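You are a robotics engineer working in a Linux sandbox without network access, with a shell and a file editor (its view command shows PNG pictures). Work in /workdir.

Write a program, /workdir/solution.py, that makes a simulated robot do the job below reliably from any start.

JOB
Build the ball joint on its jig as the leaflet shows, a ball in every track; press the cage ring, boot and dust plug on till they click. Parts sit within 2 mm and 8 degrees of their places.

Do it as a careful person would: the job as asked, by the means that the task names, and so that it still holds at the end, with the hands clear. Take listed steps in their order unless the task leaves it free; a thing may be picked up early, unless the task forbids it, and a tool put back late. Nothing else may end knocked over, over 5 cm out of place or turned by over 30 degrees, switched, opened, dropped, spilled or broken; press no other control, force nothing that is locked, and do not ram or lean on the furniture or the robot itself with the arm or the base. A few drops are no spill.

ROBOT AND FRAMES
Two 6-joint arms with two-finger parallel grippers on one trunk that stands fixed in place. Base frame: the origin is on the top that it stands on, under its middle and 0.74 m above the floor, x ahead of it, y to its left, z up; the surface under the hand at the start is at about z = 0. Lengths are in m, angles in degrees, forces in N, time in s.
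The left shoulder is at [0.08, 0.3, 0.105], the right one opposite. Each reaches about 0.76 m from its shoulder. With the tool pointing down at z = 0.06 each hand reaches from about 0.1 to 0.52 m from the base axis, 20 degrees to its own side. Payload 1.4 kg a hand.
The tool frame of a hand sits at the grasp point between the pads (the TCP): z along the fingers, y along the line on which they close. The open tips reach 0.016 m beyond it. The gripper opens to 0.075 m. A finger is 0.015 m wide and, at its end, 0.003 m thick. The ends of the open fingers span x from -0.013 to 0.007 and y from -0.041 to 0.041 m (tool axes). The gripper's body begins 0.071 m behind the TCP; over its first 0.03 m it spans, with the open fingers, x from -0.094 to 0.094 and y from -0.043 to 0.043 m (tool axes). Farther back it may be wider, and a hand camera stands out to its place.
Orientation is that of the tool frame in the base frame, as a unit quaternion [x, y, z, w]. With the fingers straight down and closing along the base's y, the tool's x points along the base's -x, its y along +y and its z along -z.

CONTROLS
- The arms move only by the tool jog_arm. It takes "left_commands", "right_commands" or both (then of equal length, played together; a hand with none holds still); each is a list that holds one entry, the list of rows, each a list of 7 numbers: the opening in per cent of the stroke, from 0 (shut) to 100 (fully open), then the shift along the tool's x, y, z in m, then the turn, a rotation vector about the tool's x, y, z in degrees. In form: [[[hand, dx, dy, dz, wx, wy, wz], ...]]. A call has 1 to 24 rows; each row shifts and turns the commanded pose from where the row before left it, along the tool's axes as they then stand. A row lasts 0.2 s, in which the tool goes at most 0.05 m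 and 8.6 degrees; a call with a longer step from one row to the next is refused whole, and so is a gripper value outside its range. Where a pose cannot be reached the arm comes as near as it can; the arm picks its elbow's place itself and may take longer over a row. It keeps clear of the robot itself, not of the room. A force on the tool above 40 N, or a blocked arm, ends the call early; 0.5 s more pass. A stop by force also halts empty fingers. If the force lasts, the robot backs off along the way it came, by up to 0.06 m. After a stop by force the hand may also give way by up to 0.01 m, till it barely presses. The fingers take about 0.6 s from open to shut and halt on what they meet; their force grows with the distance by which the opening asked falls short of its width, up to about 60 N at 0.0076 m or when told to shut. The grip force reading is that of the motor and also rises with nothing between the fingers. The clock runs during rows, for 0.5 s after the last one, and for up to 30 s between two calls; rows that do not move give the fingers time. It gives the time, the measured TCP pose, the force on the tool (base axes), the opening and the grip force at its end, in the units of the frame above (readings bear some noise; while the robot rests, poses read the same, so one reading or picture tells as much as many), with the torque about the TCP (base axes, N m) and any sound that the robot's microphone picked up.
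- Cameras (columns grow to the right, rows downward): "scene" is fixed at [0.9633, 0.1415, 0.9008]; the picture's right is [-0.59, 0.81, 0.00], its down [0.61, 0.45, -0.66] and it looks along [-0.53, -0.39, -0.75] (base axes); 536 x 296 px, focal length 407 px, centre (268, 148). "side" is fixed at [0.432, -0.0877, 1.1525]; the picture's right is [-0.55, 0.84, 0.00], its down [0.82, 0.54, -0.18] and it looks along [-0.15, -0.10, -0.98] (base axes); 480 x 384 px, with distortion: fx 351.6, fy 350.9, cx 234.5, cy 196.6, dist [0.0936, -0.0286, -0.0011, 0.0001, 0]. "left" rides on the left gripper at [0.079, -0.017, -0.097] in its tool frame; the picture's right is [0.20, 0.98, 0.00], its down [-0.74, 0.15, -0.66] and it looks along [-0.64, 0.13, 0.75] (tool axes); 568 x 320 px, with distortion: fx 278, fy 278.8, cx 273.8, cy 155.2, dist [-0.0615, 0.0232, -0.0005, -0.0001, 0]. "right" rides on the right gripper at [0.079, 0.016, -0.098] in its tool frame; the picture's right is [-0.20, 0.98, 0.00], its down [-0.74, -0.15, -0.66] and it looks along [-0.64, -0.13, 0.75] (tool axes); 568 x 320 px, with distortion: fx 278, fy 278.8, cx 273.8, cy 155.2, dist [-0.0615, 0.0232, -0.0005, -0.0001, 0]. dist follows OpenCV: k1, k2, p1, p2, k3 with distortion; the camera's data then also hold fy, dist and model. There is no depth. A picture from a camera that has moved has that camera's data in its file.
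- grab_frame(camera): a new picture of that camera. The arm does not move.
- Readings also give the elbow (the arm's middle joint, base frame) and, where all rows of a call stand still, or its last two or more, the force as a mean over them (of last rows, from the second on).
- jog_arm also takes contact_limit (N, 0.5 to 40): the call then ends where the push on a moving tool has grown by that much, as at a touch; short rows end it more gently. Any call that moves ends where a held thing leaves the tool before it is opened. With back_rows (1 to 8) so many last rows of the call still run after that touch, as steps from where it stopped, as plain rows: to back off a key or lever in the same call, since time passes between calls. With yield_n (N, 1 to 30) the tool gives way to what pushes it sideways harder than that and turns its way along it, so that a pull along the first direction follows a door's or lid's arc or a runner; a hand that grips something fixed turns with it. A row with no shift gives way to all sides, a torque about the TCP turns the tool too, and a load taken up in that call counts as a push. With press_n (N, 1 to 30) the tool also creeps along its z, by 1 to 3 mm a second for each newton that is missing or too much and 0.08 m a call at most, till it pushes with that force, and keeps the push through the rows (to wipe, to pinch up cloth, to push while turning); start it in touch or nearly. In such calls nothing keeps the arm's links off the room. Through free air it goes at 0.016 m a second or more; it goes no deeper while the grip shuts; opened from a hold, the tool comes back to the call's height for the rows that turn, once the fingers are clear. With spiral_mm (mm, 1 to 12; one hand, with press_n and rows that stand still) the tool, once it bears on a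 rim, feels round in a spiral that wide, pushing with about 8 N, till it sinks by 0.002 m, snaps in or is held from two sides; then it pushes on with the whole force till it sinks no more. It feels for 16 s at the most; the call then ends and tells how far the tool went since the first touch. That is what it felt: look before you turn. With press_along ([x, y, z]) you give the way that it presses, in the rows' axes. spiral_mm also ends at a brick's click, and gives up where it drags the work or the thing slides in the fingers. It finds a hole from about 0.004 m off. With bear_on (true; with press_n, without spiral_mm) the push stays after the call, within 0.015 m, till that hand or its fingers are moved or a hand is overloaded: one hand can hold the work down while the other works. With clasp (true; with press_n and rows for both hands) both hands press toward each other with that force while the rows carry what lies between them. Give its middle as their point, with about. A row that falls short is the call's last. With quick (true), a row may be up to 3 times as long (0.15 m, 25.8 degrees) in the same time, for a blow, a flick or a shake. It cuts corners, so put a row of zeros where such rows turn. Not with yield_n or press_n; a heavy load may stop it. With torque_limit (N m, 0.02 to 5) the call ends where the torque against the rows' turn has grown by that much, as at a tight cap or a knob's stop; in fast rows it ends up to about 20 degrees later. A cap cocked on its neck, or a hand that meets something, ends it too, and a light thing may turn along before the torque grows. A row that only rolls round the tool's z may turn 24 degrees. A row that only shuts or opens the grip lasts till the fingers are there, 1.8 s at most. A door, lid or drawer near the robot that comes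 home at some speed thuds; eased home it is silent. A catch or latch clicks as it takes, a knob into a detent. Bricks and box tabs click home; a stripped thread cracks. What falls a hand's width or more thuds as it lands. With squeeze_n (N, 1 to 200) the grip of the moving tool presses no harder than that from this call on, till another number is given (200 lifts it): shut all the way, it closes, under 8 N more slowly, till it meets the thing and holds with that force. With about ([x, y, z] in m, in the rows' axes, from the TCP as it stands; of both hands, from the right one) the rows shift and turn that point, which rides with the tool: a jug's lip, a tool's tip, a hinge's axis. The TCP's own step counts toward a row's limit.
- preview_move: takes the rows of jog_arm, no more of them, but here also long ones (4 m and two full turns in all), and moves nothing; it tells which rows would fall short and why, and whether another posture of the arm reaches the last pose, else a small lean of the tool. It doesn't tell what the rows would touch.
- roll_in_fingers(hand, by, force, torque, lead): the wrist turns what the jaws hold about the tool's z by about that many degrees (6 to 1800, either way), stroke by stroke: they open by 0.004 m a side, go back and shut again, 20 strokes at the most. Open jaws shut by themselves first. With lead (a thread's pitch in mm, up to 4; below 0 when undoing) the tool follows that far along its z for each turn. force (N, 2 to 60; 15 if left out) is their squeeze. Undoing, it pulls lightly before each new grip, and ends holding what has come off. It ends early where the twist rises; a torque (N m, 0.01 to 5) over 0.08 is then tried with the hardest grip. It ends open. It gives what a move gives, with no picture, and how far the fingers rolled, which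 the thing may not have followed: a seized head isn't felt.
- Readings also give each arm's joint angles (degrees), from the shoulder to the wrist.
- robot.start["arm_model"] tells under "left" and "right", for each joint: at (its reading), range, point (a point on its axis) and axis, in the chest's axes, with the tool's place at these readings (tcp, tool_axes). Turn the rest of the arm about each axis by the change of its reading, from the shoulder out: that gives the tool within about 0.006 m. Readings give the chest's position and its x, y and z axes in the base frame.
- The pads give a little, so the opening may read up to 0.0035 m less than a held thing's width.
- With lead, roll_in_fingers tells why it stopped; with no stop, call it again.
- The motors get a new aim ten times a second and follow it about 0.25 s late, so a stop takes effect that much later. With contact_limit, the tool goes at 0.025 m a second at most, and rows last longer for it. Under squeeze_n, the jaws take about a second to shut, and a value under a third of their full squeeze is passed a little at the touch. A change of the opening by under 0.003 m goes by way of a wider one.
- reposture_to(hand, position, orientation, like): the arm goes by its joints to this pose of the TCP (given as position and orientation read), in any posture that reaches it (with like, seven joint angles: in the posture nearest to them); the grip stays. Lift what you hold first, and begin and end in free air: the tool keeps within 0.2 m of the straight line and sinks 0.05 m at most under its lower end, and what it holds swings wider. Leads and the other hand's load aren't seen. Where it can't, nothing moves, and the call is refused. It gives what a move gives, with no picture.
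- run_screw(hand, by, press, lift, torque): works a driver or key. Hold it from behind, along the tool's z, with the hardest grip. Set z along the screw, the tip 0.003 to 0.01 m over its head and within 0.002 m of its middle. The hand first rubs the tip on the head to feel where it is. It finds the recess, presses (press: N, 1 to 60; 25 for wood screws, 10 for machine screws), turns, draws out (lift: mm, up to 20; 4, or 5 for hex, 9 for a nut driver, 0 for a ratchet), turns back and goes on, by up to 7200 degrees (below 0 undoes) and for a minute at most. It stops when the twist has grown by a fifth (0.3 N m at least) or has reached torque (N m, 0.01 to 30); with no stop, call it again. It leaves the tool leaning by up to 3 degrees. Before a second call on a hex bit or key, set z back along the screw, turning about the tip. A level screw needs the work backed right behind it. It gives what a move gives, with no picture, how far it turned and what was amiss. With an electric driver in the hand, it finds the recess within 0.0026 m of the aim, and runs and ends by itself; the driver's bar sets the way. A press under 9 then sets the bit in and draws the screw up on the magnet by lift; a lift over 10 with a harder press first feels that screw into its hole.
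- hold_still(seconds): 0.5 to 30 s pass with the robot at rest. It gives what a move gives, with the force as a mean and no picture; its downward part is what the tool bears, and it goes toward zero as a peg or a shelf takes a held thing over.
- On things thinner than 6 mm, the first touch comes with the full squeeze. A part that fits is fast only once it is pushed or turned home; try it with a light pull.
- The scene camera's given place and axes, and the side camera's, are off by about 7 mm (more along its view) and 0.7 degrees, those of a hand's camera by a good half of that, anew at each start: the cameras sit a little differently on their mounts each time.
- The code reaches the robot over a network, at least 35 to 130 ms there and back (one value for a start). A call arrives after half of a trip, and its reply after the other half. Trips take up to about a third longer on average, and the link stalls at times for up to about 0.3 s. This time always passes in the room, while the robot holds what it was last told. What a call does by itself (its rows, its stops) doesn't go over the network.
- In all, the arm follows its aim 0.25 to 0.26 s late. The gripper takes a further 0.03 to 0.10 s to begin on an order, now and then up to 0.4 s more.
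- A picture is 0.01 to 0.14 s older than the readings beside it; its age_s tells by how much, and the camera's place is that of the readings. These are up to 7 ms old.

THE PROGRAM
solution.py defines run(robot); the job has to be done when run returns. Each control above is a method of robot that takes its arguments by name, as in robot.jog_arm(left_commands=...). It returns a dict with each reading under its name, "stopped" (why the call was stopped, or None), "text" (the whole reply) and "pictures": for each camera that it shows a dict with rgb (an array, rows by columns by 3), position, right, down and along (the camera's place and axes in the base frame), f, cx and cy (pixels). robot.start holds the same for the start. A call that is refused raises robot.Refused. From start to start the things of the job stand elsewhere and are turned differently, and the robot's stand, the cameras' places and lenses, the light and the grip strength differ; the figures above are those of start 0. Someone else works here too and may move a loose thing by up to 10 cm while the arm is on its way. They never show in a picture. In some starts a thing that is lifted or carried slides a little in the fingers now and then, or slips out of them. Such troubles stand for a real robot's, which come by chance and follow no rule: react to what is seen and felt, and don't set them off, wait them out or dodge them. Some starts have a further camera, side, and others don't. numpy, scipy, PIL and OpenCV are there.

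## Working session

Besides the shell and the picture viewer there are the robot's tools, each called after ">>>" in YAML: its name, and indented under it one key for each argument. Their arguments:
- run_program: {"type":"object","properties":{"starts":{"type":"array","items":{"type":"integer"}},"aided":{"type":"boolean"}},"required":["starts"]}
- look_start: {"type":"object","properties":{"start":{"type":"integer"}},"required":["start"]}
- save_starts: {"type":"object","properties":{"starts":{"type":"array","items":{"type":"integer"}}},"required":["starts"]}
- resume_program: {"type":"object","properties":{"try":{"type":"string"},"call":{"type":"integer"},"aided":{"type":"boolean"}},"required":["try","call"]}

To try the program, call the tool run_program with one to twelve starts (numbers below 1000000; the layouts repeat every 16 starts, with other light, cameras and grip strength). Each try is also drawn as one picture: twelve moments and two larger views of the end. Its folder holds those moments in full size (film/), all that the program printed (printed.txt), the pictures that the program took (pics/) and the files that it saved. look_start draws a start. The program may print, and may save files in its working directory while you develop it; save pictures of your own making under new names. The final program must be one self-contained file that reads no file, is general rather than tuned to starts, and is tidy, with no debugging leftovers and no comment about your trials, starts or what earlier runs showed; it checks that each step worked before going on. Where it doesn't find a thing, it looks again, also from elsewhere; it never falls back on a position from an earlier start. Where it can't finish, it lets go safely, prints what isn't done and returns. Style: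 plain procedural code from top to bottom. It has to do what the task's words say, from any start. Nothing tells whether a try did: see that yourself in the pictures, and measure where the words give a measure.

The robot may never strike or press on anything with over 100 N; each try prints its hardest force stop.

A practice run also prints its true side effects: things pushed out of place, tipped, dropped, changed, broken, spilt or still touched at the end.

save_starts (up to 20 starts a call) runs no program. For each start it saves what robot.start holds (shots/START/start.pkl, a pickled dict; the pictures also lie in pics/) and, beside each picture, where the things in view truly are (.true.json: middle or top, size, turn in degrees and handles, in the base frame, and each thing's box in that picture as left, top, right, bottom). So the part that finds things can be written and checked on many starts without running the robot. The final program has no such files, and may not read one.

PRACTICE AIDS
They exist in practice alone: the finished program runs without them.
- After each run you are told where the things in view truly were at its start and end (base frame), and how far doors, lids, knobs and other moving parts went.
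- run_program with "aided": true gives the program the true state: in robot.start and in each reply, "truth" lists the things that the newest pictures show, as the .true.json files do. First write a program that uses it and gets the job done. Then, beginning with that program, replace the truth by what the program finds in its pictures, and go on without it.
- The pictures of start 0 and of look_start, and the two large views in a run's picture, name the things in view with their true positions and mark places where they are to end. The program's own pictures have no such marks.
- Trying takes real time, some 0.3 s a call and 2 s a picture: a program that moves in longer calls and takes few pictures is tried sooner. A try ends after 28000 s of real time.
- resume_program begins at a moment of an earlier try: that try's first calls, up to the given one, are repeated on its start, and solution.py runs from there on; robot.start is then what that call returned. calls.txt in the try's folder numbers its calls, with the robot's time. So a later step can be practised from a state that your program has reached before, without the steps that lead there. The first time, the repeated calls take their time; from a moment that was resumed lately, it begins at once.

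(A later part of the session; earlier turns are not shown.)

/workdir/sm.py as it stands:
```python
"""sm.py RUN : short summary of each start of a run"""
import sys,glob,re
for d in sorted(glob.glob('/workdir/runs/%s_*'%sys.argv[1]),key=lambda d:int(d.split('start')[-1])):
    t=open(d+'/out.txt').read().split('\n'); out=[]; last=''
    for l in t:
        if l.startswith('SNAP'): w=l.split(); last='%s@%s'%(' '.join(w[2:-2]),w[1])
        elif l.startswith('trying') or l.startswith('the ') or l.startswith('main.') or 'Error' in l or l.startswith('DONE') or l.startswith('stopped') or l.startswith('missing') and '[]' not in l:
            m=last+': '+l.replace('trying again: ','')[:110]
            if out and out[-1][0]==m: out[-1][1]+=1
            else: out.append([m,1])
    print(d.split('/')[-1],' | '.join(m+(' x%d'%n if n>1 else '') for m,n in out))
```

>>> run_program:
  starts: [110,120,126,127,130,131,132,133,134,135]
  aided: true

```text
start 110: the program ran to its end; ended at 535 s after 374 calls; force stops 0; side effects: none; picture: runs/027_start110/film.png
truly, at the start (base frame, m): outer race middle [0.005, -0.149, 0.013], turned 153.0 degrees; ball cage middle [0.104, 0.042, 0.009], turned 85.0 degrees; inner race middle [0.363, -0.116, 0.017], turned -62.0 degrees; steel ball middle [0.262, -0.277, 0.008], turned -79.0 degrees; steel ball middle [0.358, -0.547, 0.008], turned -139.0 degrees; steel ball middle [0.429, -0.347, 0.018], turned 22.0 degrees; steel ball middle [0.191, -0.214, 0.018], turned 13.0 degrees; steel ball middle [0.481, -0.233, 0.008], turned 175.0 degrees; steel ball middle [0.475, -0.286, 0.008], turned -48.0 degrees; cage ring middle [0.3, -0.044, 0.006], turned -129.0 degrees; rubber boot middle [0.174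, -0.355, 0.035], turned -20.0 degrees; dust plug middle [0.351, -0.215, 0.015], turned 23.0 degrees; ball holder middle [0.373, -0.355, 0.005], turned -45.0 degrees; stepped jaw middle [0.527, -0.418, 0.012], turned -51.0 degrees; stepped jaw middle [0.485, -0.461, 0.012], turned -41.0 degrees; stepped jaw middle [0.567, -0.378, 0.012], turned -42.0 degrees
truly, at the end (base frame, m): outer race middle [0.221, -0.174, 0.033], turned -45.0 degrees; ball cage middle [0.221, -0.174, 0.038], turned -165.0 degrees; inner race middle [0.363, -0.116, 0.017], turned -62.0 degrees; steel ball middle [0.262, -0.277, 0.008], turned -79.0 degrees; steel ball middle [0.358, -0.547, 0.008], turned -139.0 degrees; steel ball middle [0.429, -0.347, 0.018], turned 22.0 degrees; steel ball middle [0.189, -0.049, 0.008], turned 5.0 degrees; steel ball middle [0.481, -0.233, 0.008], turned 175.0 degrees; steel ball middle [0.475, -0.286, 0.008], turned -48.0 degrees; cage ring middle [0.3, -0.044, 0.006], turned -129.0 degrees; rubber boot middle [0.174, -0.355, 0.035], turned -20.0 degrees; dust plug middle [0.351, -0.215, 0.015], turned 23.0 degrees; ball holder middle [0.373, -0.355, 0.005], turned -45.0 degrees; stepped jaw middle [0.485, -0.461, 0.012], turned -41.0 degrees; stepped jaw middle [0.527, -0.418, 0.012], turned -51.0 degrees; stepped jaw middle [0.567, -0.378, 0.012], turned -42.0 degrees
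n approach
    thing, (hand, grasp, spot) = choose_thing(job, kind, aside)
                                 ~~~~~~~~~~~~^^^^^^^^^^^^^^^^^^
  File "/workdir/main.py", line 1904, in choose_thing
    raise Trouble("no %s was found within reach" % kind)
main.Trouble: no ball cage was found within reach

start 120: the program ran to its end; ended at 630 s after 530 calls; force stops 0; side effects: none; picture: runs/027_start120/film.png
truly, at the start (base frame, m): outer race middle [0.383, -0.222, 0.013], turned 5.0 degrees; ball cage middle [0.339, 0.08, 0.009], turned 68.0 degrees; inner race middle [0.124, 0.037, 0.017], turned -96.0 degrees; steel ball middle [0.192, 0.144, 0.008], turned 162.0 degrees; steel ball middle [0.575, -0.237, 0.008], turned 51.0 degrees; steel ball middle [0.483, -0.097, 0.008], turned -9.0 degrees; steel ball middle [0.472, 0.0, 0.008], turned 78.0 degrees; steel ball middle [0.639, -0.027, 0.008], turned 162.0 degrees; steel ball middle [0.43, 0.007, 0.008], turned 80.0 degrees; cage ring middle [0.197, -0.128, 0.006], turned 165.0 degrees; rubber boot middle [0.548, 0.096, 0.035], turned -135.0 degrees; dust plug middle [0.231, -0.039, 0.015], turned -112.0 degrees; leaflet middle [0.463, 0.321, 0.133], turned -9.0 degrees; ball holder middle [0.565, -0.037, 0.005], turned 0.0 degrees; stepped jaw middle [0.719, 0.083, 0.012], turned 3.0 degrees; stepped jaw middle [0.719, 0.027, 0.012], turned -6.0 degrees
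truly, at the end (base frame, m): outer race middle [0.33, -0.017, 0.033], turned 60.0 degrees; ball cage middle [0.33, -0.018, 0.034], turned 60.0 degrees; inner race middle [0.33, -0.017, 0.042], turned -120.0 degrees; steel ball middle [0.344, 0.007, 0.036], turned 89.0 degrees; steel ball middle [0.344, -0.041, 0.036], turned 78.0 degrees; steel ball middle [0.303, -0.017, 0.036], turned 49.0 degrees; steel ball middle [0.317, 0.006, 0.036], turned -71.0 degrees; steel ball middle [0.316, -0.041, 0.036], turned 141.0 degrees; cage ring middle [0.33, -0.018, 0.05], turned 150.0 degrees; rubber boot middle [0.33, -0.017, 0.074], turned -165.0 degrees; dust plug middle [0.33, -0.017, 0.113], turned -82.0 degrees; leaflet middle [0.463, 0.321, 0.133], turned -9.0 degrees; roller middle [-0.112, -0.172, 0.016], turned 0.0 degrees
DONE

start 126: the program ran to its end; ended at 571 s after 542 calls; force stops 0; side effects: none; picture: runs/027_start126/film.png
truly, at the start (base frame, m): outer race middle [0.005, -0.149, 0.013], turned 153.0 degrees; ball cage middle [0.104, 0.042, 0.009], turned 85.0 degrees; inner race middle [0.363, -0.116, 0.017], turned -62.0 degrees; steel ball middle [0.358, -0.547, 0.008], turned -139.0 degrees; steel ball middle [0.429, -0.347, 0.018], turned 22.0 degrees; steel ball middle [0.191, -0.214, 0.018], turned 13.0 degrees; steel ball middle [0.481, -0.233, 0.008], turned 175.0 degrees; steel ball middle [0.475, -0.286, 0.008], turned -48.0 degrees; cage ring middle [0.3, -0.044, 0.006], turned -129.0 degrees; rubber boot middle [0.174, -0.355, 0.035], turned -20.0 degrees; dust plug middle [0.351, -0.215, 0.015], turned 23.0 degrees; ball holder middle [0.373, -0.355, 0.005], turned -45.0 degrees; stepped jaw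 middle [0.485, -0.461, 0.012], turned -41.0 degrees; stepped jaw middle [0.567, -0.378, 0.012], turned -42.0 degrees; leaflet middle [0.559, -0.057, 0.133], turned -45.0 degrees
truly, at the end (base frame, m): outer race middle [0.221, -0.174, 0.033], turned 135.0 degrees; ball cage middle [0.221, -0.175, 0.034], turned -166.0 degrees; inner race middle [0.221, -0.175, 0.042], turned -105.0 degrees; cage ring middle [0.221, -0.175, 0.05], turned -174.0 degrees; rubber boot middle [0.221, -0.174, 0.074], turned 81.0 degrees; dust plug middle [0.221, -0.174, 0.113], turned 22.0 degrees; ball holder middle [0.374, -0.354, 0.005], turned -45.0 degrees; stepped jaw middle [0.485, -0.461, 0.012], turned -41.0 degrees; leaflet middle [-0.179, 0.528, 0.133], turned -45.0 degrees; thumb nut middle [-0.136, 0.14, 0.007], turned -135.0 degrees; thumb nut middle [-0.185, 0.19, 0.007], turned -135.0 degrees
DONE

start 127: the program ran to its end; ended at 703 s after 649 calls; force stops 0; side effects: none; picture: runs/027_start127/film.png
truly, at the start (base frame, m): outer race middle [0.138, -0.089, 0.013], turned 79.0 degrees; ball cage middle [0.34, -0.249, 0.009], turned -149.0 degrees; inner race middle [0.469, 0.022, 0.017], turned 168.0 degrees; steel ball middle [0.649, -0.136, 0.008], turned -124.0 degrees; steel ball middle [0.479, -0.085, 0.008], turned 93.0 degrees; steel ball middle [0.383, -0.047, 0.018], turned -68.0 degrees; steel ball middle [0.665, -0.185, 0.008], turned -160.0 degrees; steel ball middle [0.429, -0.035, 0.008], turned 26.0 degrees; steel ball middle [0.543, 0.058, 0.008], turned -63.0 degrees; cage ring middle [0.132, 0.053, 0.006], turned -158.0 degrees; rubber boot middle [0.345, 0.133, 0.035], turned -161.0 degrees; dust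 plug middle [0.334, -0.165, 0.015], turned -166.0 degrees; leaflet middle [0.353, 0.347, 0.133], turned -2.0 degrees; ball holder middle [0.565, -0.037, 0.005], turned 0.0 degrees; stepped jaw middle [0.719, -0.033, 0.012], turned 4.0 degrees
truly, at the end (base frame, m): outer race middle [0.33, -0.017, 0.033], turned 120.0 degrees; ball cage middle [0.33, -0.017, 0.034], turned -120.0 degrees; inner race middle [0.33, -0.017, 0.042], turned -180.0 degrees; steel ball middle [0.316, 0.007, 0.036], turned 26.0 degrees; steel ball middle [0.344, -0.041, 0.036], turned -158.0 degrees; steel ball middle [0.302, -0.017, 0.036], turned -20.0 degrees; steel ball middle [0.357, -0.017, 0.036], turned -175.0 degrees; steel ball middle [0.316, -0.041, 0.036], turned 179.0 degrees; steel ball middle [0.344, 0.007, 0.036], turned -141.0 degrees; cage ring middle [0.33, -0.017, 0.05], turned 161.0 degrees; rubber boot middle [0.33, -0.017, 0.074], turned -173.0 degrees; dust plug middle [0.33, -0.017, 0.113], turned -141.0 degrees; leaflet middle [0.353, 0.347, 0.133], turned -2.0 degrees; roller middle [-0.112, -0.172, 0.016], turned 0.0 degrees
DONE

start 130: the program ran to its end; ended at 611 s after 537 calls; force stops 0; side effects: none; picture: runs/027_start130/film.png
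truly, at the start (base frame, m): outer race middle [0.179, 0.531, 0.013], turned 73.0 degrees; ball cage middle [0.16, 0.213, 0.009], turned -130.0 degrees; inner race middle [0.411, 0.57, 0.017], turned 141.0 degrees; steel ball middle [0.288, 0.12, 0.008], turned 92.0 degrees; steel ball middle [0.344, 0.342, 0.008], turned 113.0 degrees; steel ball middle [0.425, -0.1, 0.008], turned -112.0 degrees; steel ball middle [0.167, 0.084, 0.008], turned -171.0 degrees; steel ball middle [0.556, 0.029, 0.008], turned 111.0 degrees; cage ring middle [0.369, 0.136, 0.006], turned -82.0 degrees; rubber boot middle [0.393, 0.028, 0.035], turned -180.0 degrees; dust plug middle [0.136, 0.403, 0.015], turned -168.0 degrees; leaflet middle [0.569, 0.285, 0.133], turned -85.0 degrees; stepped jaw middle [0.383, -0.119, 0.012], turned -87.0 degrees; stepped jaw middle [0.327, -0.119, 0.012], turned -96.0 degrees; leaflet middle [0.617, -0.4, 0.133], turned -90.0 degrees; stepped jaw middle [0.267, -0.119, 0.012], turned -86.0 degrees
truly, at the end (base frame, m): outer race middle [0.283, 0.27, 0.033], turned -30.0 degrees; ball cage middle [0.283, 0.27, 0.034], turned 150.0 degrees; inner race middle [0.283, 0.27, 0.042], turned 91.0 degrees; steel ball middle [0.259, 0.284, 0.036], turned 68.0 degrees; steel ball middle [0.259, 0.256, 0.036], turned -65.0 degrees; steel ball middle [0.283, 0.298, 0.036], turned 64.0 degrees; steel ball middle [0.307, 0.256, 0.036], turned -129.0 degrees; cage ring middle [0.283, 0.27, 0.05], turned -68.0 degrees; rubber boot middle [0.283, 0.27, 0.074], turned -150.0 degrees; dust plug middle [0.283, 0.27, 0.113], turned 71.0 degrees; stepped jaw middle [0.383, -0.119, 0.012], turned -87.0 degrees; stepped jaw middle [0.327, -0.119, 0.012],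 turned -96.0 degrees; leaflet middle [0.617, -0.4, 0.133], turned -90.0 degrees; stepped jaw middle [0.267, -0.119, 0.012], turned -86.0 degrees; roller middle [0.128, 0.712, 0.016], turned -90.0 degrees; probe cradle middle [0.408, -0.552, 0.018], turned -87.0 degrees
DONE

start 131: the program ran to its end; ended at 487 s after 463 calls; force stops 0; side effects: none; picture: runs/027_start131/film.png
truly, at the start (base frame, m): outer race middle [0.121, 0.047, 0.013], turned 48.0 degrees; ball cage middle [-0.064, 0.092, 0.009], turned -119.0 degrees; inner race middle [0.051, 0.144, 0.017], turned -156.0 degrees; steel ball middle [0.493, 0.284, 0.008], turned 49.0 degrees; steel ball middle [0.187, 0.352, 0.008], turned 60.0 degrees; steel ball middle [0.433, 0.264, 0.008], turned 171.0 degrees; steel ball middle [0.269, 0.28, 0.008], turned 63.0 degrees; steel ball middle [0.491, 0.385, 0.008], turned -134.0 degrees; steel ball middle [0.334, 0.2, 0.008], turned 139.0 degrees; cage ring middle [0.284, 0.138, 0.006], turned -86.0 degrees; rubber boot middle [0.224, 0.442, 0.035], turned -84.0 degrees; dust plug middle [0.119, 0.389, 0.015], turned -60.0 degrees; ball holder middle [0.355, 0.373, 0.005], turned 45.0 degrees; stepped jaw middle [0.461, 0.485, 0.012], turned 49.0 degrees; stepped jaw middle [0.418, 0.527, 0.012], turned 39.0 degrees; stepped jaw middle [0.378, 0.567, 0.012], turned 48.0 degrees
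truly, at the end (base frame, m): outer race middle [0.175, 0.221, 0.033], turned -15.0 degrees; ball cage middle [0.174, 0.221, 0.034], turned 45.0 degrees; inner race middle [0.174, 0.221, 0.042], turned -75.0 degrees; steel ball middle [0.182, 0.194, 0.036], turned 83.0 degrees; cage ring middle [0.174, 0.221, 0.05], turned -42.0 degrees; rubber boot middle [0.175, 0.221, 0.074], turned -159.0 degrees; dust plug middle [0.174, 0.221, 0.114], turned -91.0 degrees; leaflet middle [0.014, 0.514, 0.133], turned 50.0 degrees; ball holder middle [0.355, 0.373, 0.005], turned 45.0 degrees; stepped jaw middle [0.378, 0.567, 0.012], turned 48.0 degrees; stepped jaw middle [0.418, 0.527, 0.012], turned 39.0 degrees; stepped jaw middle [0.461, 0.485, 0.012], turned 49.0 degrees; roller middle [-0.028, -0.201, 0.016], turned 45.0 degrees
DONE

start 132: the program ran to its end; ended at 654 s after 576 calls; force stops 0; side effects: none; picture: runs/027_start132/film.png
truly, at the start (base frame, m): outer race middle [0.098, -0.084, 0.013], turned -90.0 degrees; ball cage middle [0.139, 0.101, 0.009], turned 56.0 degrees; inner race middle [0.239, 0.03, 0.017], turned -27.0 degrees; steel ball middle [0.338, -0.2, 0.008], turned -160.0 degrees; steel ball middle [0.261, -0.231, 0.008], turned 9.0 degrees; steel ball middle [0.325, 0.013, 0.008], turned 35.0 degrees; steel ball middle [0.252, -0.145, 0.018], turned -10.0 degrees; steel ball middle [0.329, -0.041, 0.008], turned -176.0 degrees; steel ball middle [0.149, -0.269, 0.008], turned -2.0 degrees; cage ring middle [0.127, -0.207, 0.006], turned 52.0 degrees; rubber boot middle [0.457, -0.146, 0.035], turned -43.0 degrees; dust plug middle [-0.012, 0.099, 0.015], turned 140.0 degrees; ball holder middle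 [0.373, -0.284, 0.005], turned -45.0 degrees; stepped jaw middle [0.485, -0.39, 0.012], turned -41.0 degrees; stepped jaw middle [0.527, -0.347, 0.012], turned -51.0 degrees; stepped jaw middle [0.567, -0.308, 0.012], turned -42.0 degrees
truly, at the end (base frame, m): outer race middle [0.221, -0.104, 0.033], turned -105.0 degrees; ball cage middle [0.222, -0.104, 0.034], turned 75.0 degrees; inner race middle [0.221, -0.104, 0.042], turned -45.0 degrees; steel ball middle [0.195, -0.111, 0.036], turned -161.0 degrees; steel ball middle [0.241, -0.124, 0.036], turned 130.0 degrees; steel ball middle [0.248, -0.097, 0.036], turned -79.0 degrees; steel ball middle [0.214, -0.13, 0.036], turned -66.0 degrees; steel ball middle [0.202, -0.085, 0.036], turned 110.0 degrees; steel ball middle [0.228, -0.078, 0.036], turned 107.0 degrees; cage ring middle [0.222, -0.104, 0.05], turned 36.0 degrees; rubber boot middle [0.221, -0.104, 0.074], turned -13.0 degrees; dust plug middle [0.222, -0.104, 0.114], turned -48.0 degrees; ball holder middle [0.373, -0.284, 0.005], turned -45.0 degrees; stepped jaw middle [0.485, -0.39, 0.012], turned -41.0 degrees; stepped jaw middle [0.527, -0.347, 0.012], turned -51.0 degrees; stepped jaw middle [0.567, -0.308, 0.012], turned -42.0 degrees
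DONE

start 133: the program ran to its end; ended at 575 s after 548 calls; force stops 0; side effects: none; picture: runs/027_start133/film.png
truly, at the start (base frame, m): outer race middle [0.397, 0.558, 0.013], turned -77.0 degrees; ball cage middle [0.188, 0.124, 0.009], turned 29.0 degrees; inner race middle [0.288, 0.402, 0.017], turned 172.0 degrees; steel ball middle [0.08, 0.111, 0.008], turned -24.0 degrees; steel ball middle [0.371, 0.116, 0.008], turned 30.0 degrees; steel ball middle [0.387, 0.231, 0.008], turned 133.0 degrees; steel ball middle [0.109, 0.022, 0.008], turned 80.0 degrees; cage ring middle [0.404, 0.302, 0.006], turned -19.0 degrees; rubber boot middle [0.415, 0.021, 0.035], turned 118.0 degrees; dust plug middle [0.201, 0.228, 0.015], turned 42.0 degrees; stepped jaw middle [0.383, -0.119, 0.012], turned -87.0 degrees; stepped jaw middle [0.327, -0.119, 0.012], turned -96.0 degrees; leaflet middle [0.617, -0.4, 0.133], turned -90.0 degrees; leaflet middle [0.612, 0.18, 0.133], turned -92.0 degrees; stepped jaw middle [0.267, -0.119, 0.012], turned -86.0 degrees; probe cradle middle [0.408, -0.552, 0.018], turned -87.0 degrees
truly, at the end (base frame, m): outer race middle [0.283, 0.27, 0.033], turned -90.0 degrees; ball cage middle [0.283, 0.27, 0.034], turned 31.0 degrees; cage ring middle [0.283, 0.27, 0.05], turned -3.0 degrees; rubber boot middle [0.283, 0.27, 0.074], turned 144.0 degrees; dust plug middle [0.283, 0.27, 0.113], turned 115.0 degrees; stepped jaw middle [0.383, -0.119, 0.012], turned -87.0 degrees; stepped jaw middle [0.327, -0.119, 0.012], turned -96.0 degrees; leaflet middle [0.617, -0.4, 0.133], turned -90.0 degrees; stepped jaw middle [0.267, -0.119, 0.012], turned -86.0 degrees; probe cradle middle [0.408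, -0.552, 0.018], turned -87.0 degrees; probe cradle middle [0.353, -0.552, 0.018], turned -95.0 degrees; roller middle [0.128, 0.712, 0.016], turned -90.0 degrees; roller middle [0.128, 0.745, 0.016], turned -90.0 degrees; roller middle [0.128, 0.778, 0.016], turned -90.0 degrees; ball holder middle [0.247, 0.021, 0.005], turned -90.0 degrees; roller rest middle [0.128, 0.778, 0.01], turned -90.0 degrees
DONE

start 134: the program ran to its end; ended at 551 s after 521 calls; force stops 0; side effects: none; picture: runs/027_start134/film.png
truly, at the start (base frame, m): outer race middle [0.22, 0.473, 0.013], turned 157.0 degrees; ball cage middle [0.429, 0.049, 0.009], turned 180.0 degrees; inner race middle [0.176, 0.129, 0.017], turned -66.0 degrees; steel ball middle [0.306, 0.12, 0.018], turned 99.0 degrees; steel ball middle [0.231, 0.188, 0.018], turned 39.0 degrees; steel ball middle [0.411, -0.165, 0.008], turned -121.0 degrees; steel ball middle [0.118, 0.128, 0.008], turned 133.0 degrees; steel ball middle [0.33, 0.2, 0.018], turned -14.0 degrees; steel ball middle [0.382, 0.108, 0.008], turned -16.0 degrees; cage ring middle [0.406, 0.164, 0.006], turned -88.0 degrees; rubber boot middle [0.323, 0.036, 0.035], turned 180.0 degrees; dust plug middle [0.316, 0.402, 0.015], turned -179.0 degrees; stepped jaw middle [0.383, -0.219, 0.012], turned -87.0 degrees; stepped jaw middle [0.327, -0.219, 0.012], turned -96.0 degrees; stepped jaw middle [0.267, -0.219, 0.012], turned -86.0 degrees; leaflet middle [0.59, 0.073, 0.133], turned -90.0 degrees
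truly, at the end (base frame, m): outer race middle [0.283, 0.17, 0.033], turned 30.0 degrees; ball cage middle [0.283, 0.17, 0.034], turned 150.0 degrees; inner race middle [0.283, 0.17, 0.042], turned -91.0 degrees; steel ball middle [0.283, 0.142, 0.036], turned 44.0 degrees; steel ball middle [0.307, 0.184, 0.036], turned 71.0 degrees; steel ball middle [0.307, 0.157, 0.036], turned -98.0 degrees; steel ball middle [0.259, 0.157, 0.036], turned -79.0 degrees; steel ball middle [0.284, 0.198, 0.036], turned -162.0 degrees; steel ball middle [0.26, 0.184, 0.036], turned -104.0 degrees; cage ring middle [0.283, 0.17, 0.05], turned -88.0 degrees; rubber boot middle [0.283, 0.17, 0.074], turned -164.0 degrees; dust plug middle [0.283, 0.17, 0.113], turned 107.0 degrees; roller middle [0.128, 0.612, 0.016], turned -90.0 degrees; roller middle [0.128, 0.645, 0.016], turned -90.0 degrees; thumb nut middle [0.253, 0.645, 0.007], turned -180.0 degrees; setting ring middle [0.266, -0.67, 0.013], turned 180.0 degrees
DONE

start 135: the program ran to its end; ended at 456 s after 435 calls; force stops 0; side effects: none; picture: runs/027_start135/film.png
truly, at the start (base frame, m): outer race middle [0.258, 0.452, 0.013], turned -5.0 degrees; ball cage middle [0.38, 0.516, 0.009], turned -9.0 degrees; inner race middle [0.404, 0.344, 0.017], turned 54.0 degrees; steel ball middle [0.449, 0.264, 0.008], turned -4.0 degrees; steel ball middle [0.418, 0.208, 0.008], turned 44.0 degrees; steel ball middle [0.138, 0.19, 0.008], turned -116.0 degrees; steel ball middle [0.191, 0.128, 0.008], turned -89.0 degrees; steel ball middle [0.146, -0.018, 0.008], turned 13.0 degrees; cage ring middle [0.13, 0.103, 0.006], turned 173.0 degrees; rubber boot middle [0.411, 0.018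, 0.035], turned 155.0 degrees; dust plug middle [0.165, 0.242, 0.015], turned -37.0 degrees; stepped jaw middle [0.383, -0.119, 0.012], turned -87.0 degrees; stepped jaw middle [0.327, -0.119, 0.012], turned -96.0 degrees; leaflet middle [0.617, -0.4, 0.133], turned -90.0 degrees; leaflet middle [0.596, 0.145, 0.133], turned -93.0 degrees; stepped jaw middle [0.267, -0.119, 0.012], turned -86.0 degrees
truly, at the end (base frame, m): outer race middle [0.283, 0.27, 0.033], turned -30.0 degrees; inner race middle [0.283, 0.27, 0.042], turned -30.0 degrees; steel ball middle [0.307, 0.257, 0.036], turned 77.0 degrees; steel ball middle [0.283, 0.297, 0.036], turned 36.0 degrees; steel ball middle [0.259, 0.284, 0.036], turned -135.0 degrees; steel ball middle [0.283, 0.242, 0.036], turned -9.0 degrees; steel ball middle [0.307, 0.284, 0.035], turned 48.0 degrees; cage ring middle [0.283, 0.27, 0.05], turned -127.0 degrees; rubber boot middle [0.283, 0.27, 0.074], turned -172.0 degrees; dust plug middle [0.283, 0.27, 0.113], turned -68.0 degrees; stepped jaw middle [0.383, -0.119, 0.012], turned -87.0 degrees; stepped jaw middle [0.327, -0.119, 0.012], turned -96.0 degrees; leaflet middle [0.617, -0.4, 0.133], turned -90.0 degrees; stepped jaw middle [0.267, -0.119, 0.012], turned -86.0 degrees; roller middle [0.128, 0.712, 0.016], turned -90.0 degrees; probe cradle middle [0.408, -0.552, 0.018], turned -87.0 degrees
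DONE
```

```bash
cd /workdir; cat runs/027_start110/out.txt | cut -c1-220 | tail -80; python3 sm.py 027
```

```text
175 #57 jig 0.59 745 [ 214.3  -181.19   -0.31] y-15.2 t0.1 
175 #58 mounted ball cage 0.61 258 [ 214.73 -179.91   29.07] y-15.5 t4.7 TRUE c [ 221. -174.   38.] d [-6.38 -6.66  0.29] yaw -15.0 tilt 6
178 #59 jig 0.62 711 [ 214.93 -180.92    0.15] y-15.3 t0.1 
178 #60 mounted ball cage 0.49 215 [ 214.65 -179.87   29.11] y-14.4 t4.1 TRUE c [ 221. -174.   38.] d [-6.28 -6.52  0.33] yaw -15.0 tilt 6
the ball cage is not in its place
179 #61 jig 0.69 538 [ 214.77 -180.85   -0.04] y-15.3 t0.1 
179 #62 perched ball cage 0.38 196 [ 215.13 -182.43   48.86] y12.7 t14.3 TRUE c [ 221. -174.   38.] d [ -6.44 -10.65  19.83] yaw -15.0 tilt 6
182 #63 jig 0.68 725 [ 213.13 -181.69   -2.85] y-15.2 t0.7 
182 #64 perched ball cage 0.40 238 [ 215.13 -174.66   37.29] y-22.3 t12.2 TRUE c [ 221. -174.   38.] d [-4.01 -0.03  8.33] yaw -15.0 tilt 6
188 #65 jig 0.75 608 [ 215.25 -181.22    0.92] y-15.2 t0.1 
188 #66 perched ball cage 0.42 156 [ 226.26 -180.7    44.31] y-14.4 t1.8 TRUE c [ 221. -174.   38.] d [ 4.97 -6.61 15.55] yaw -15.0 tilt 6
191 #67 jig 0.64 535 [ 213.75 -180.67   -0.48] y-15.1 t0.2 
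191 #68 perched ball cage 0.40 233 [ 210.54 -179.72   41.27] y-22.6 t2.3 TRUE c [ 221. -174.   38.] d [-10.23  -6.01  12.52] yaw -15.0 tilt 6
195 #69 observe b254,-282:0.50 b464,-291:0.50 b433,-351:0.50 b473,-239:0.50 b184,-53:0.50 ring293,-50:0.25 boot166,-359:0.29 b345,-547:0.32 b582,-374:0.06 plug346,-218:0.25 race356,-123:0.28 b89,-386:0.01 
199 #70 observe b254,-282:0.50 b464,-291:0.50 b433,-351:0.50 b473,-239:0.50 b184,-53:0.50 ring293,-50:0.25 boot166,-359:0.29 b345,-547:0.32 b582,-374:0.06 plug346,-218:0.25 race356,-123:0.28 b89,-386:0.01 b183,-225:0.03 
203 #71 observe b255,-282:0.50 b464,-291:0.50 b433,-351:0.50 b473,-239:0.50 b184,-53:0.50 ring293,-50:0.25 boot166,-359:0.29 b345,-547:0.32 b582,-374:0.06 race356,-123:0.28 b89,-386:0.01 b183,-225:0.09 b156,-198:0.01 plu
209 #72 jig 0.76 830 [ 222.55 -175.98    4.94] y-13.9 t1.3 
212 #73 jig 0.70 751 [ 219.45 -180.88   -0.04] y-15.3 t0.2 
215 #74 jig 0.70 736 [ 213.02 -181.37   -2.12] y-15.3 t0.6 
218 #75 jig 0.59 737 [ 219.97 -182.38   -0.26] y-15.1 t0.5 
221 #76 jig 0.59 735 [ 214.57 -187.17    5.81] y-16.0 t0.7 
221 #77 observe b255,-284:0.50 b464,-294:0.50 b433,-354:0.50 b473,-242:0.50 b186,-54:0.50 ring295,-51:0.25 b343,-549:0.32 b581,-378:0.06 race358,-125:0.28 b88,-386:0.01 b183,-226:0.09 b157,-198:0.01 boot165,-360:0.32 plu
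221 #78 observe b255,-285:0.50 b464,-294:0.50 b433,-354:0.50 b473,-242:0.50 b186,-55:0.50 ring295,-51:0.25 b343,-549:0.32 b581,-378:0.06 race358,-125:0.28 b88,-386:0.01 b183,-226:0.10 b157,-198:0.00 boot165,-360:0.32 plu
221 #79 observe b254,-285:0.50 b464,-294:0.50 b433,-354:0.50 b473,-242:0.50 b186,-55:0.50 ring295,-51:0.25 b343,-549:0.32 b581,-378:0.06 race358,-125:0.28 b88,-386:0.01 b183,-226:0.10 b157,-198:0.00 boot165,-360:0.32 plu
221 #80 observe b254,-285:0.50 b464,-294:0.50 b433,-354:0.50 b473,-242:0.50 b185,-51:0.50 ring295,-51:0.25 b343,-549:0.32 b581,-378:0.06 race358,-125:0.28 b88,-386:0.01 b183,-226:0.10 b157,-198:0.00 boot165,-360:0.32 plu
221 #81 observe b254,-285:0.50 b464,-294:0.50 b433,-354:0.50 b473,-242:0.50 b185,-51:0.50 ring295,-51:0.25 b343,-549:0.32 b581,-378:0.06 race358,-125:0.28 b88,-386:0.01 b183,-226:0.10 b157,-198:-0.00 boot165,-360:0.32 pl
225 #82 observe b254,-285:0.50 b459,-288:0.50 b434,-360:0.50 b472,-242:0.50 b185,-51:0.50 ring295,-51:0.25 b343,-549:0.32 b581,-378:0.06 race358,-125:0.28 b183,-226:0.13 b157,-198:-0.03 boot165,-360:0.32 plug344,-223:0.3
229 #83 observe b253,-283:0.50 b459,-288:0.50 b434,-360:0.50 b472,-242:0.50 b185,-51:0.50 ring295,-51:0.25 b343,-549:0.32 b581,-378:0.06 race358,-125:0.28 b183,-226:0.11 boot165,-360:0.32 plug344,-223:0.30 b304,-363:0.13
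233 #84 observe b250,-280:0.50 b459,-288:0.50 b434,-360:0.50 b472,-242:0.50 b182,-53:0.50 ring295,-51:0.25 b342,-547:0.50 b581,-378:0.06 race358,-125:0.28 b183,-226:0.01 boot165,-360:0.32 plug344,-223:0.30 b304,-363:0.03
237 #85 observe b252,-284:0.50 b459,-288:0.50 b434,-360:0.50 b472,-242:0.50 b183,-55:0.50 ring295,-51:0.25 b342,-547:0.50 b581,-378:0.06 race358,-125:0.28 b183,-226:0.01 boot165,-360:0.32 plug344,-223:0.30 b304,-363:0.03
241 #86 observe b252,-284:0.50 b460,-282:0.50 b434,-360:0.50 b471,-237:0.50 b185,-53:0.50 ring295,-51:0.25 b342,-547:0.50 b581,-378:0.06 race358,-125:0.28 b183,-226:0.01 boot165,-360:0.32 plug344,-223:0.30 b304,-363:0.03
245 #87 observe b252,-284:0.50 b460,-282:0.50 b434,-360:0.50 b471,-237:0.50 b186,-56:0.50 ring295,-51:0.25 b342,-547:0.50 b581,-378:0.06 race358,-125:0.28 b183,-226:0.01 boot165,-360:0.32 plug344,-223:0.30 b304,-363:0.10
249 #88 observe b252,-284:0.50 b460,-282:0.50 b434,-360:0.50 b471,-237:0.50 b187,-56:0.50 ring295,-51:0.25 b342,-547:0.50 b581,-378:0.06 race358,-125:0.28 b183,-226:0.01 boot165,-360:0.32 plug344,-223:0.30 b304,-363:0.10
257 #89 observe b252,-284:0.50 b460,-282:0.50 b434,-360:0.50 b471,-237:0.50 b184,-56:0.50 ring295,-51:0.25 b342,-547:0.50 b581,-378:0.06 race358,-125:0.28 b183,-226:0.01 boot165,-360:0.32 plug344,-223:0.30 b304,-363:0.10
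263 #90 observe b253,-288:0.50 b460,-282:0.50 b429,-357:0.50 b471,-237:0.50 b185,-62:0.50 ring295,-51:0.25 b342,-547:0.50 b581,-378:0.07 race358,-125:0.28 boot165,-360:0.32 plug344,-223:0.30 b304,-363:0.00 b445,-281:0.02
267 #91 observe b250,-286:0.50 b460,-282:0.50 b429,-357:0.50 b471,-237:0.50 b185,-62:0.50 ring295,-51:0.25 b341,-549:0.50 b581,-378:0.07 race358,-125:0.28 boot165,-360:0.32 plug344,-223:0.30 b304,-363:0.00 b445,-281:0.02
271 #92 observe b250,-286:0.48 b463,-287:0.50 b429,-357:0.50 b470,-238:0.50 b185,-62:0.50 ring295,-51:0.25 b341,-549:0.50 b581,-378:0.07 race358,-125:0.28 boot165,-360:0.32 plug344,-223:0.30 b304,-363:0.00 b465,134:0.03 
275 #93 observe b254,-282:0.50 b463,-287:0.50 b429,-357:0.50 b472,-238:0.50 b185,-62:0.50 ring295,-51:0.25 b341,-549:0.50 b581,-378:0.07 race358,-125:0.28 boot165,-360:0.32 plug344,-223:0.30 b304,-363:0.00 b465,134:0.03 
279 #94 observe b254,-282:0.50 b463,-287:0.50 b429,-357:0.50 b472,-238:0.50 b185,-62:0.50 ring295,-51:0.25 b341,-549:0.50 b581,-378:0.07 race358,-125:0.28 boot165,-360:0.32 plug344,-223:0.30 b304,-363:0.00 b465,134:0.03 
283 #95 observe b254,-282:0.50 b463,-287:0.50 b429,-357:0.50 b472,-238:0.50 b191,-63:0.50 ring295,-51:0.25 b341,-549:0.50 b581,-378:0.07 race358,-125:0.28 boot165,-360:0.32 plug344,-223:0.30 b304,-363:0.00 b465,134:0.03 
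287 #96 observe b254,-282:0.50 b463,-287:0.50 b429,-357:0.50 b472,-238:0.50 b189,-65:0.50 ring295,-51:0.25 b341,-549:0.50 b581,-378:0.07 race358,-125:0.28 boot165,-360:0.32 plug344,-223:0.30 b304,-363:0.00 b465,134:0.03 
293 #97 observe b254,-282:0.50 b463,-287:0.50 b429,-357:0.50 b472,-238:0.50 b189,-65:0.50 ring295,-51:0.25 b341,-549:0.50 b581,-378:0.07 race358,-125:0.28 boot165,-360:0.32 plug344,-223:0.30 b465,134:0.03 b-156,144:0.02 
299 #98 observe b253,-281:0.50 b463,-287:0.50 b429,-357:0.50 b472,-238:0.50 b189,-65:0.50 ring295,-51:0.25 b341,-549:0.50 b581,-378:0.07 race358,-125:0.28 boot165,-360:0.32 plug344,-223:0.30 b465,134:0.03 b-156,144:0.02 
303 #99 observe b253,-281:0.50 b463,-287:0.50 b429,-357:0.50 b472,-238:0.50 b188,-60:0.50 ring295,-51:0.25 b341,-549:0.50 b581,-378:0.07 race358,-125:0.28 boot165,-360:0.32 plug344,-223:0.30 b465,134:0.03 b-156,144:0.02 
308 #100 observe b253,-281:0.50 b464,-291:0.50 b429,-357:0.50 b469,-239:0.50 b188,-56:0.50 ring295,-51:0.25 b341,-549:0.50 b581,-378:0.07 race358,-125:0.28 boot165,-360:0.32 plug344,-223:0.30 b465,134:0.02 b-156,144:0.02
312 #101 observe b254,-283:0.50 b466,-294:0.50 b429,-357:0.50 b469,-239:0.50 b188,-56:0.50 ring295,-51:0.25 b341,-549:0.50 b581,-378:0.07 race358,-125:0.28 plug344,-223:0.30 b465,134:0.02 b-156,144:0.02 b431,-378:0.16 b1
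317 #102 observe b254,-283:0.50 b466,-294:0.50 b429,-357:0.50 b469,-239:0.50 b185,-56:0.50 ring295,-51:0.25 b341,-549:0.50 b581,-378:0.07 race358,-125:0.28 plug344,-223:0.30 b465,134:0.02 b-156,144:0.02 b431,-378:0.16 b1
321 #103 observe b254,-285:0.50 b466,-294:0.50 b429,-357:0.50 b467,-244:0.50 b185,-56:0.50 ring295,-51:0.25 b341,-551:0.50 b581,-378:0.07 race358,-125:0.28 plug344,-223:0.30 b465,134:0.02 b-156,144:0.02 b431,-378:0.16 bo
325 #104 observe b254,-288:0.50 b466,-294:0.50 b429,-357:0.50 b467,-244:0.50 b185,-56:0.50 ring295,-51:0.25 b343,-554:0.50 b581,-378:0.07 race358,-125:0.28 plug344,-223:0.30 b465,134:0.02 b-156,144:0.02 b431,-378:0.16 bo
330 #105 observe b252,-288:0.50 b466,-294:0.50 b429,-357:0.50 b464,-246:0.50 b184,-62:0.50 ring295,-51:0.25 b343,-554:0.50 b581,-378:0.07 race358,-125:0.28 plug344,-223:0.30 b465,134:0.02 b-156,144:0.02 b431,-378:0.16 bo
334 #106 observe b253,-288:0.50 b466,-294:0.50 b429,-357:0.50 b464,-246:0.50 b184,-62:0.50 ring295,-51:0.25 b343,-554:0.50 b581,-378:0.07 race358,-125:0.28 plug344,-223:0.30 b465,134:0.02 b-156,144:0.02 b431,-378:0.16 bo
338 #107 observe b253,-288:0.50 b466,-294:0.50 b429,-357:0.50 b464,-246:0.50 b183,-57:0.50 ring295,-51:0.25 b343,-554:0.50 b581,-378:0.07 race358,-125:0.28 plug344,-223:0.30 b465,134:0.02 b-156,144:0.02 b431,-378:0.16 bo
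342 #108 observe b253,-288:0.50 b466,-294:0.50 b429,-357:0.50 b464,-246:0.50 b184,-56:0.50 b343,-554:0.50 b581,-378:0.07 race358,-125:0.28 plug344,-223:0.30 b-156,144:0.02 b431,-378:0.16 boot167,-362:0.33 b33,-400:0.07 b
346 #109 observe b253,-288:0.50 b466,-294:0.50 b429,-357:0.50 b464,-246:0.50 b184,-56:0.50 b343,-554:0.50 b581,-378:0.07 race358,-125:0.28 plug344,-223:0.30 b-156,144:0.02 b431,-378:0.16 boot167,-362:0.33 b33,-400:0.06 b
350 #110 observe b252,-284:0.50 b466,-294:0.50 b431,-360:0.50 b464,-246:0.50 b185,-55:0.50 b344,-551:0.50 b581,-378:0.07 race358,-125:0.28 plug344,-223:0.30 b-156,144:0.02 b431,-378:0.16 boot167,-362:0.33 b33,-400:0.06 b
354 #111 observe b252,-284:0.50 b466,-294:0.50 b431,-360:0.50 b464,-246:0.50 b185,-55:0.50 b344,-551:0.50 b581,-378:0.07 race358,-125:0.28 plug344,-223:0.30 b-156,144:0.02 b431,-378:0.16 boot167,-362:0.33 b33,-400:0.06 b
360 #112 observe b252,-284:0.40 b466,-294:0.50 b431,-360:0.50 b464,-246:0.50 b185,-55:0.50 b344,-551:0.50 b581,-378:0.07 race358,-125:0.28 plug344,-223:0.30 b-156,144:0.02 b431,-378:0.16 boot167,-362:0.33 b88,-227:0.04 b
365 #113 observe b252,-284:0.40 b466,-294:0.50 b431,-360:0.50 b464,-246:0.50 b185,-55:0.50 b344,-551:0.50 b581,-378:0.07 race358,-125:0.28 plug344,-223:0.30 b-156,144:0.02 b431,-378:0.16 boot167,-362:0.33 b88,-227:0.04 b
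370 #114 observe b252,-284:0.40 b466,-294:0.50 b431,-360:0.50 b464,-246:0.50 b184,-55:0.50 b344,-551:0.50 b581,-378:0.07 race358,-125:0.28 plug344,-223:0.30 b-156,144:0.02 b431,-378:0.16 boot167,-362:0.33 b88,-227:0.04 b
374 #115 observe b253,-285:0.50 b464,-299:0.50 b426,-356:0.50 b465,-249:0.50 b184,-55:0.50 b344,-551:0.50 b581,-378:0.07 race358,-125:0.28 plug344,-223:0.30 b-156,144:0.02 b431,-378:0.06 boot167,-362:0.33 b447,-298:0.09 
SNAP 374 fail clock 232
Traceback (most recent call last):
  File "/workdir/dev2.py", line 25, in wrap_run
    try: body(job)
         ~~~~^^^^^
  File "solution.py", line 7, in body
    kind=still_to_fit(job)[0]; job['snap'](kind); fit_part(job,kind)
                                                  ~~~~~~~~^^^^^^^^^^
  File "/workdir/main.py", line 2300, in fit_part
    hand, spot = take(job, kind, aside)
                 ~~~~^^^^^^^^^^^^^^^^^^
  File "/workdir/main.py", line 1971, in take
    thing, hand, grasp, spot = approach(job, kind, aside)
                               ~~~~~~~~^^^^^^^^^^^^^^^^^^
  File "/workdir/main.py", line 1910, in approach
    thing, (hand, grasp, spot) = choose_thing(job, kind, aside)
                                 ~~~~~~~~~~~~^^^^^^^^^^^^^^^^^^
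  File "/workdir/main.py", line 1904, in choose_thing
    raise Trouble("no %s was found within reach" % kind)
main.Trouble: no ball cage was found within reach
027_start110 outer race@69: the right arm fell short x2 | ball cage@128: the ball cage is not in its place | fail@374: main.Trouble: no ball cage was found within reach
027_start120 end@526: DONE
027_start126 ball cage@84: the ball cage is not where it was seen | end@539: DONE
027_start127 inner race@161: the inner race cannot be made out in the fingers | ball@206: the right arm fell short | ball@442: the fingers did not get down round the ball x2 | end@647: DONE
027_start130 : the fingers missed the ball | : the ball is not where it was seen | : missing ['ball'] | end@535: DONE
027_start131 end@461: DONE
027_start132 : missing ['dust plug'] | outer race@72: the outer race is not where it was seen | dust plug@469: the hand cannot get to the dust plug | end@574: DONE
027_start133 ball@235: the fingers missed the ball | ball@328: the ball is not where it was seen | ball@328: the fingers missed the ball x2 | end@546: DONE
027_start134 end@519: DONE
027_start135 end@433: DONE
```

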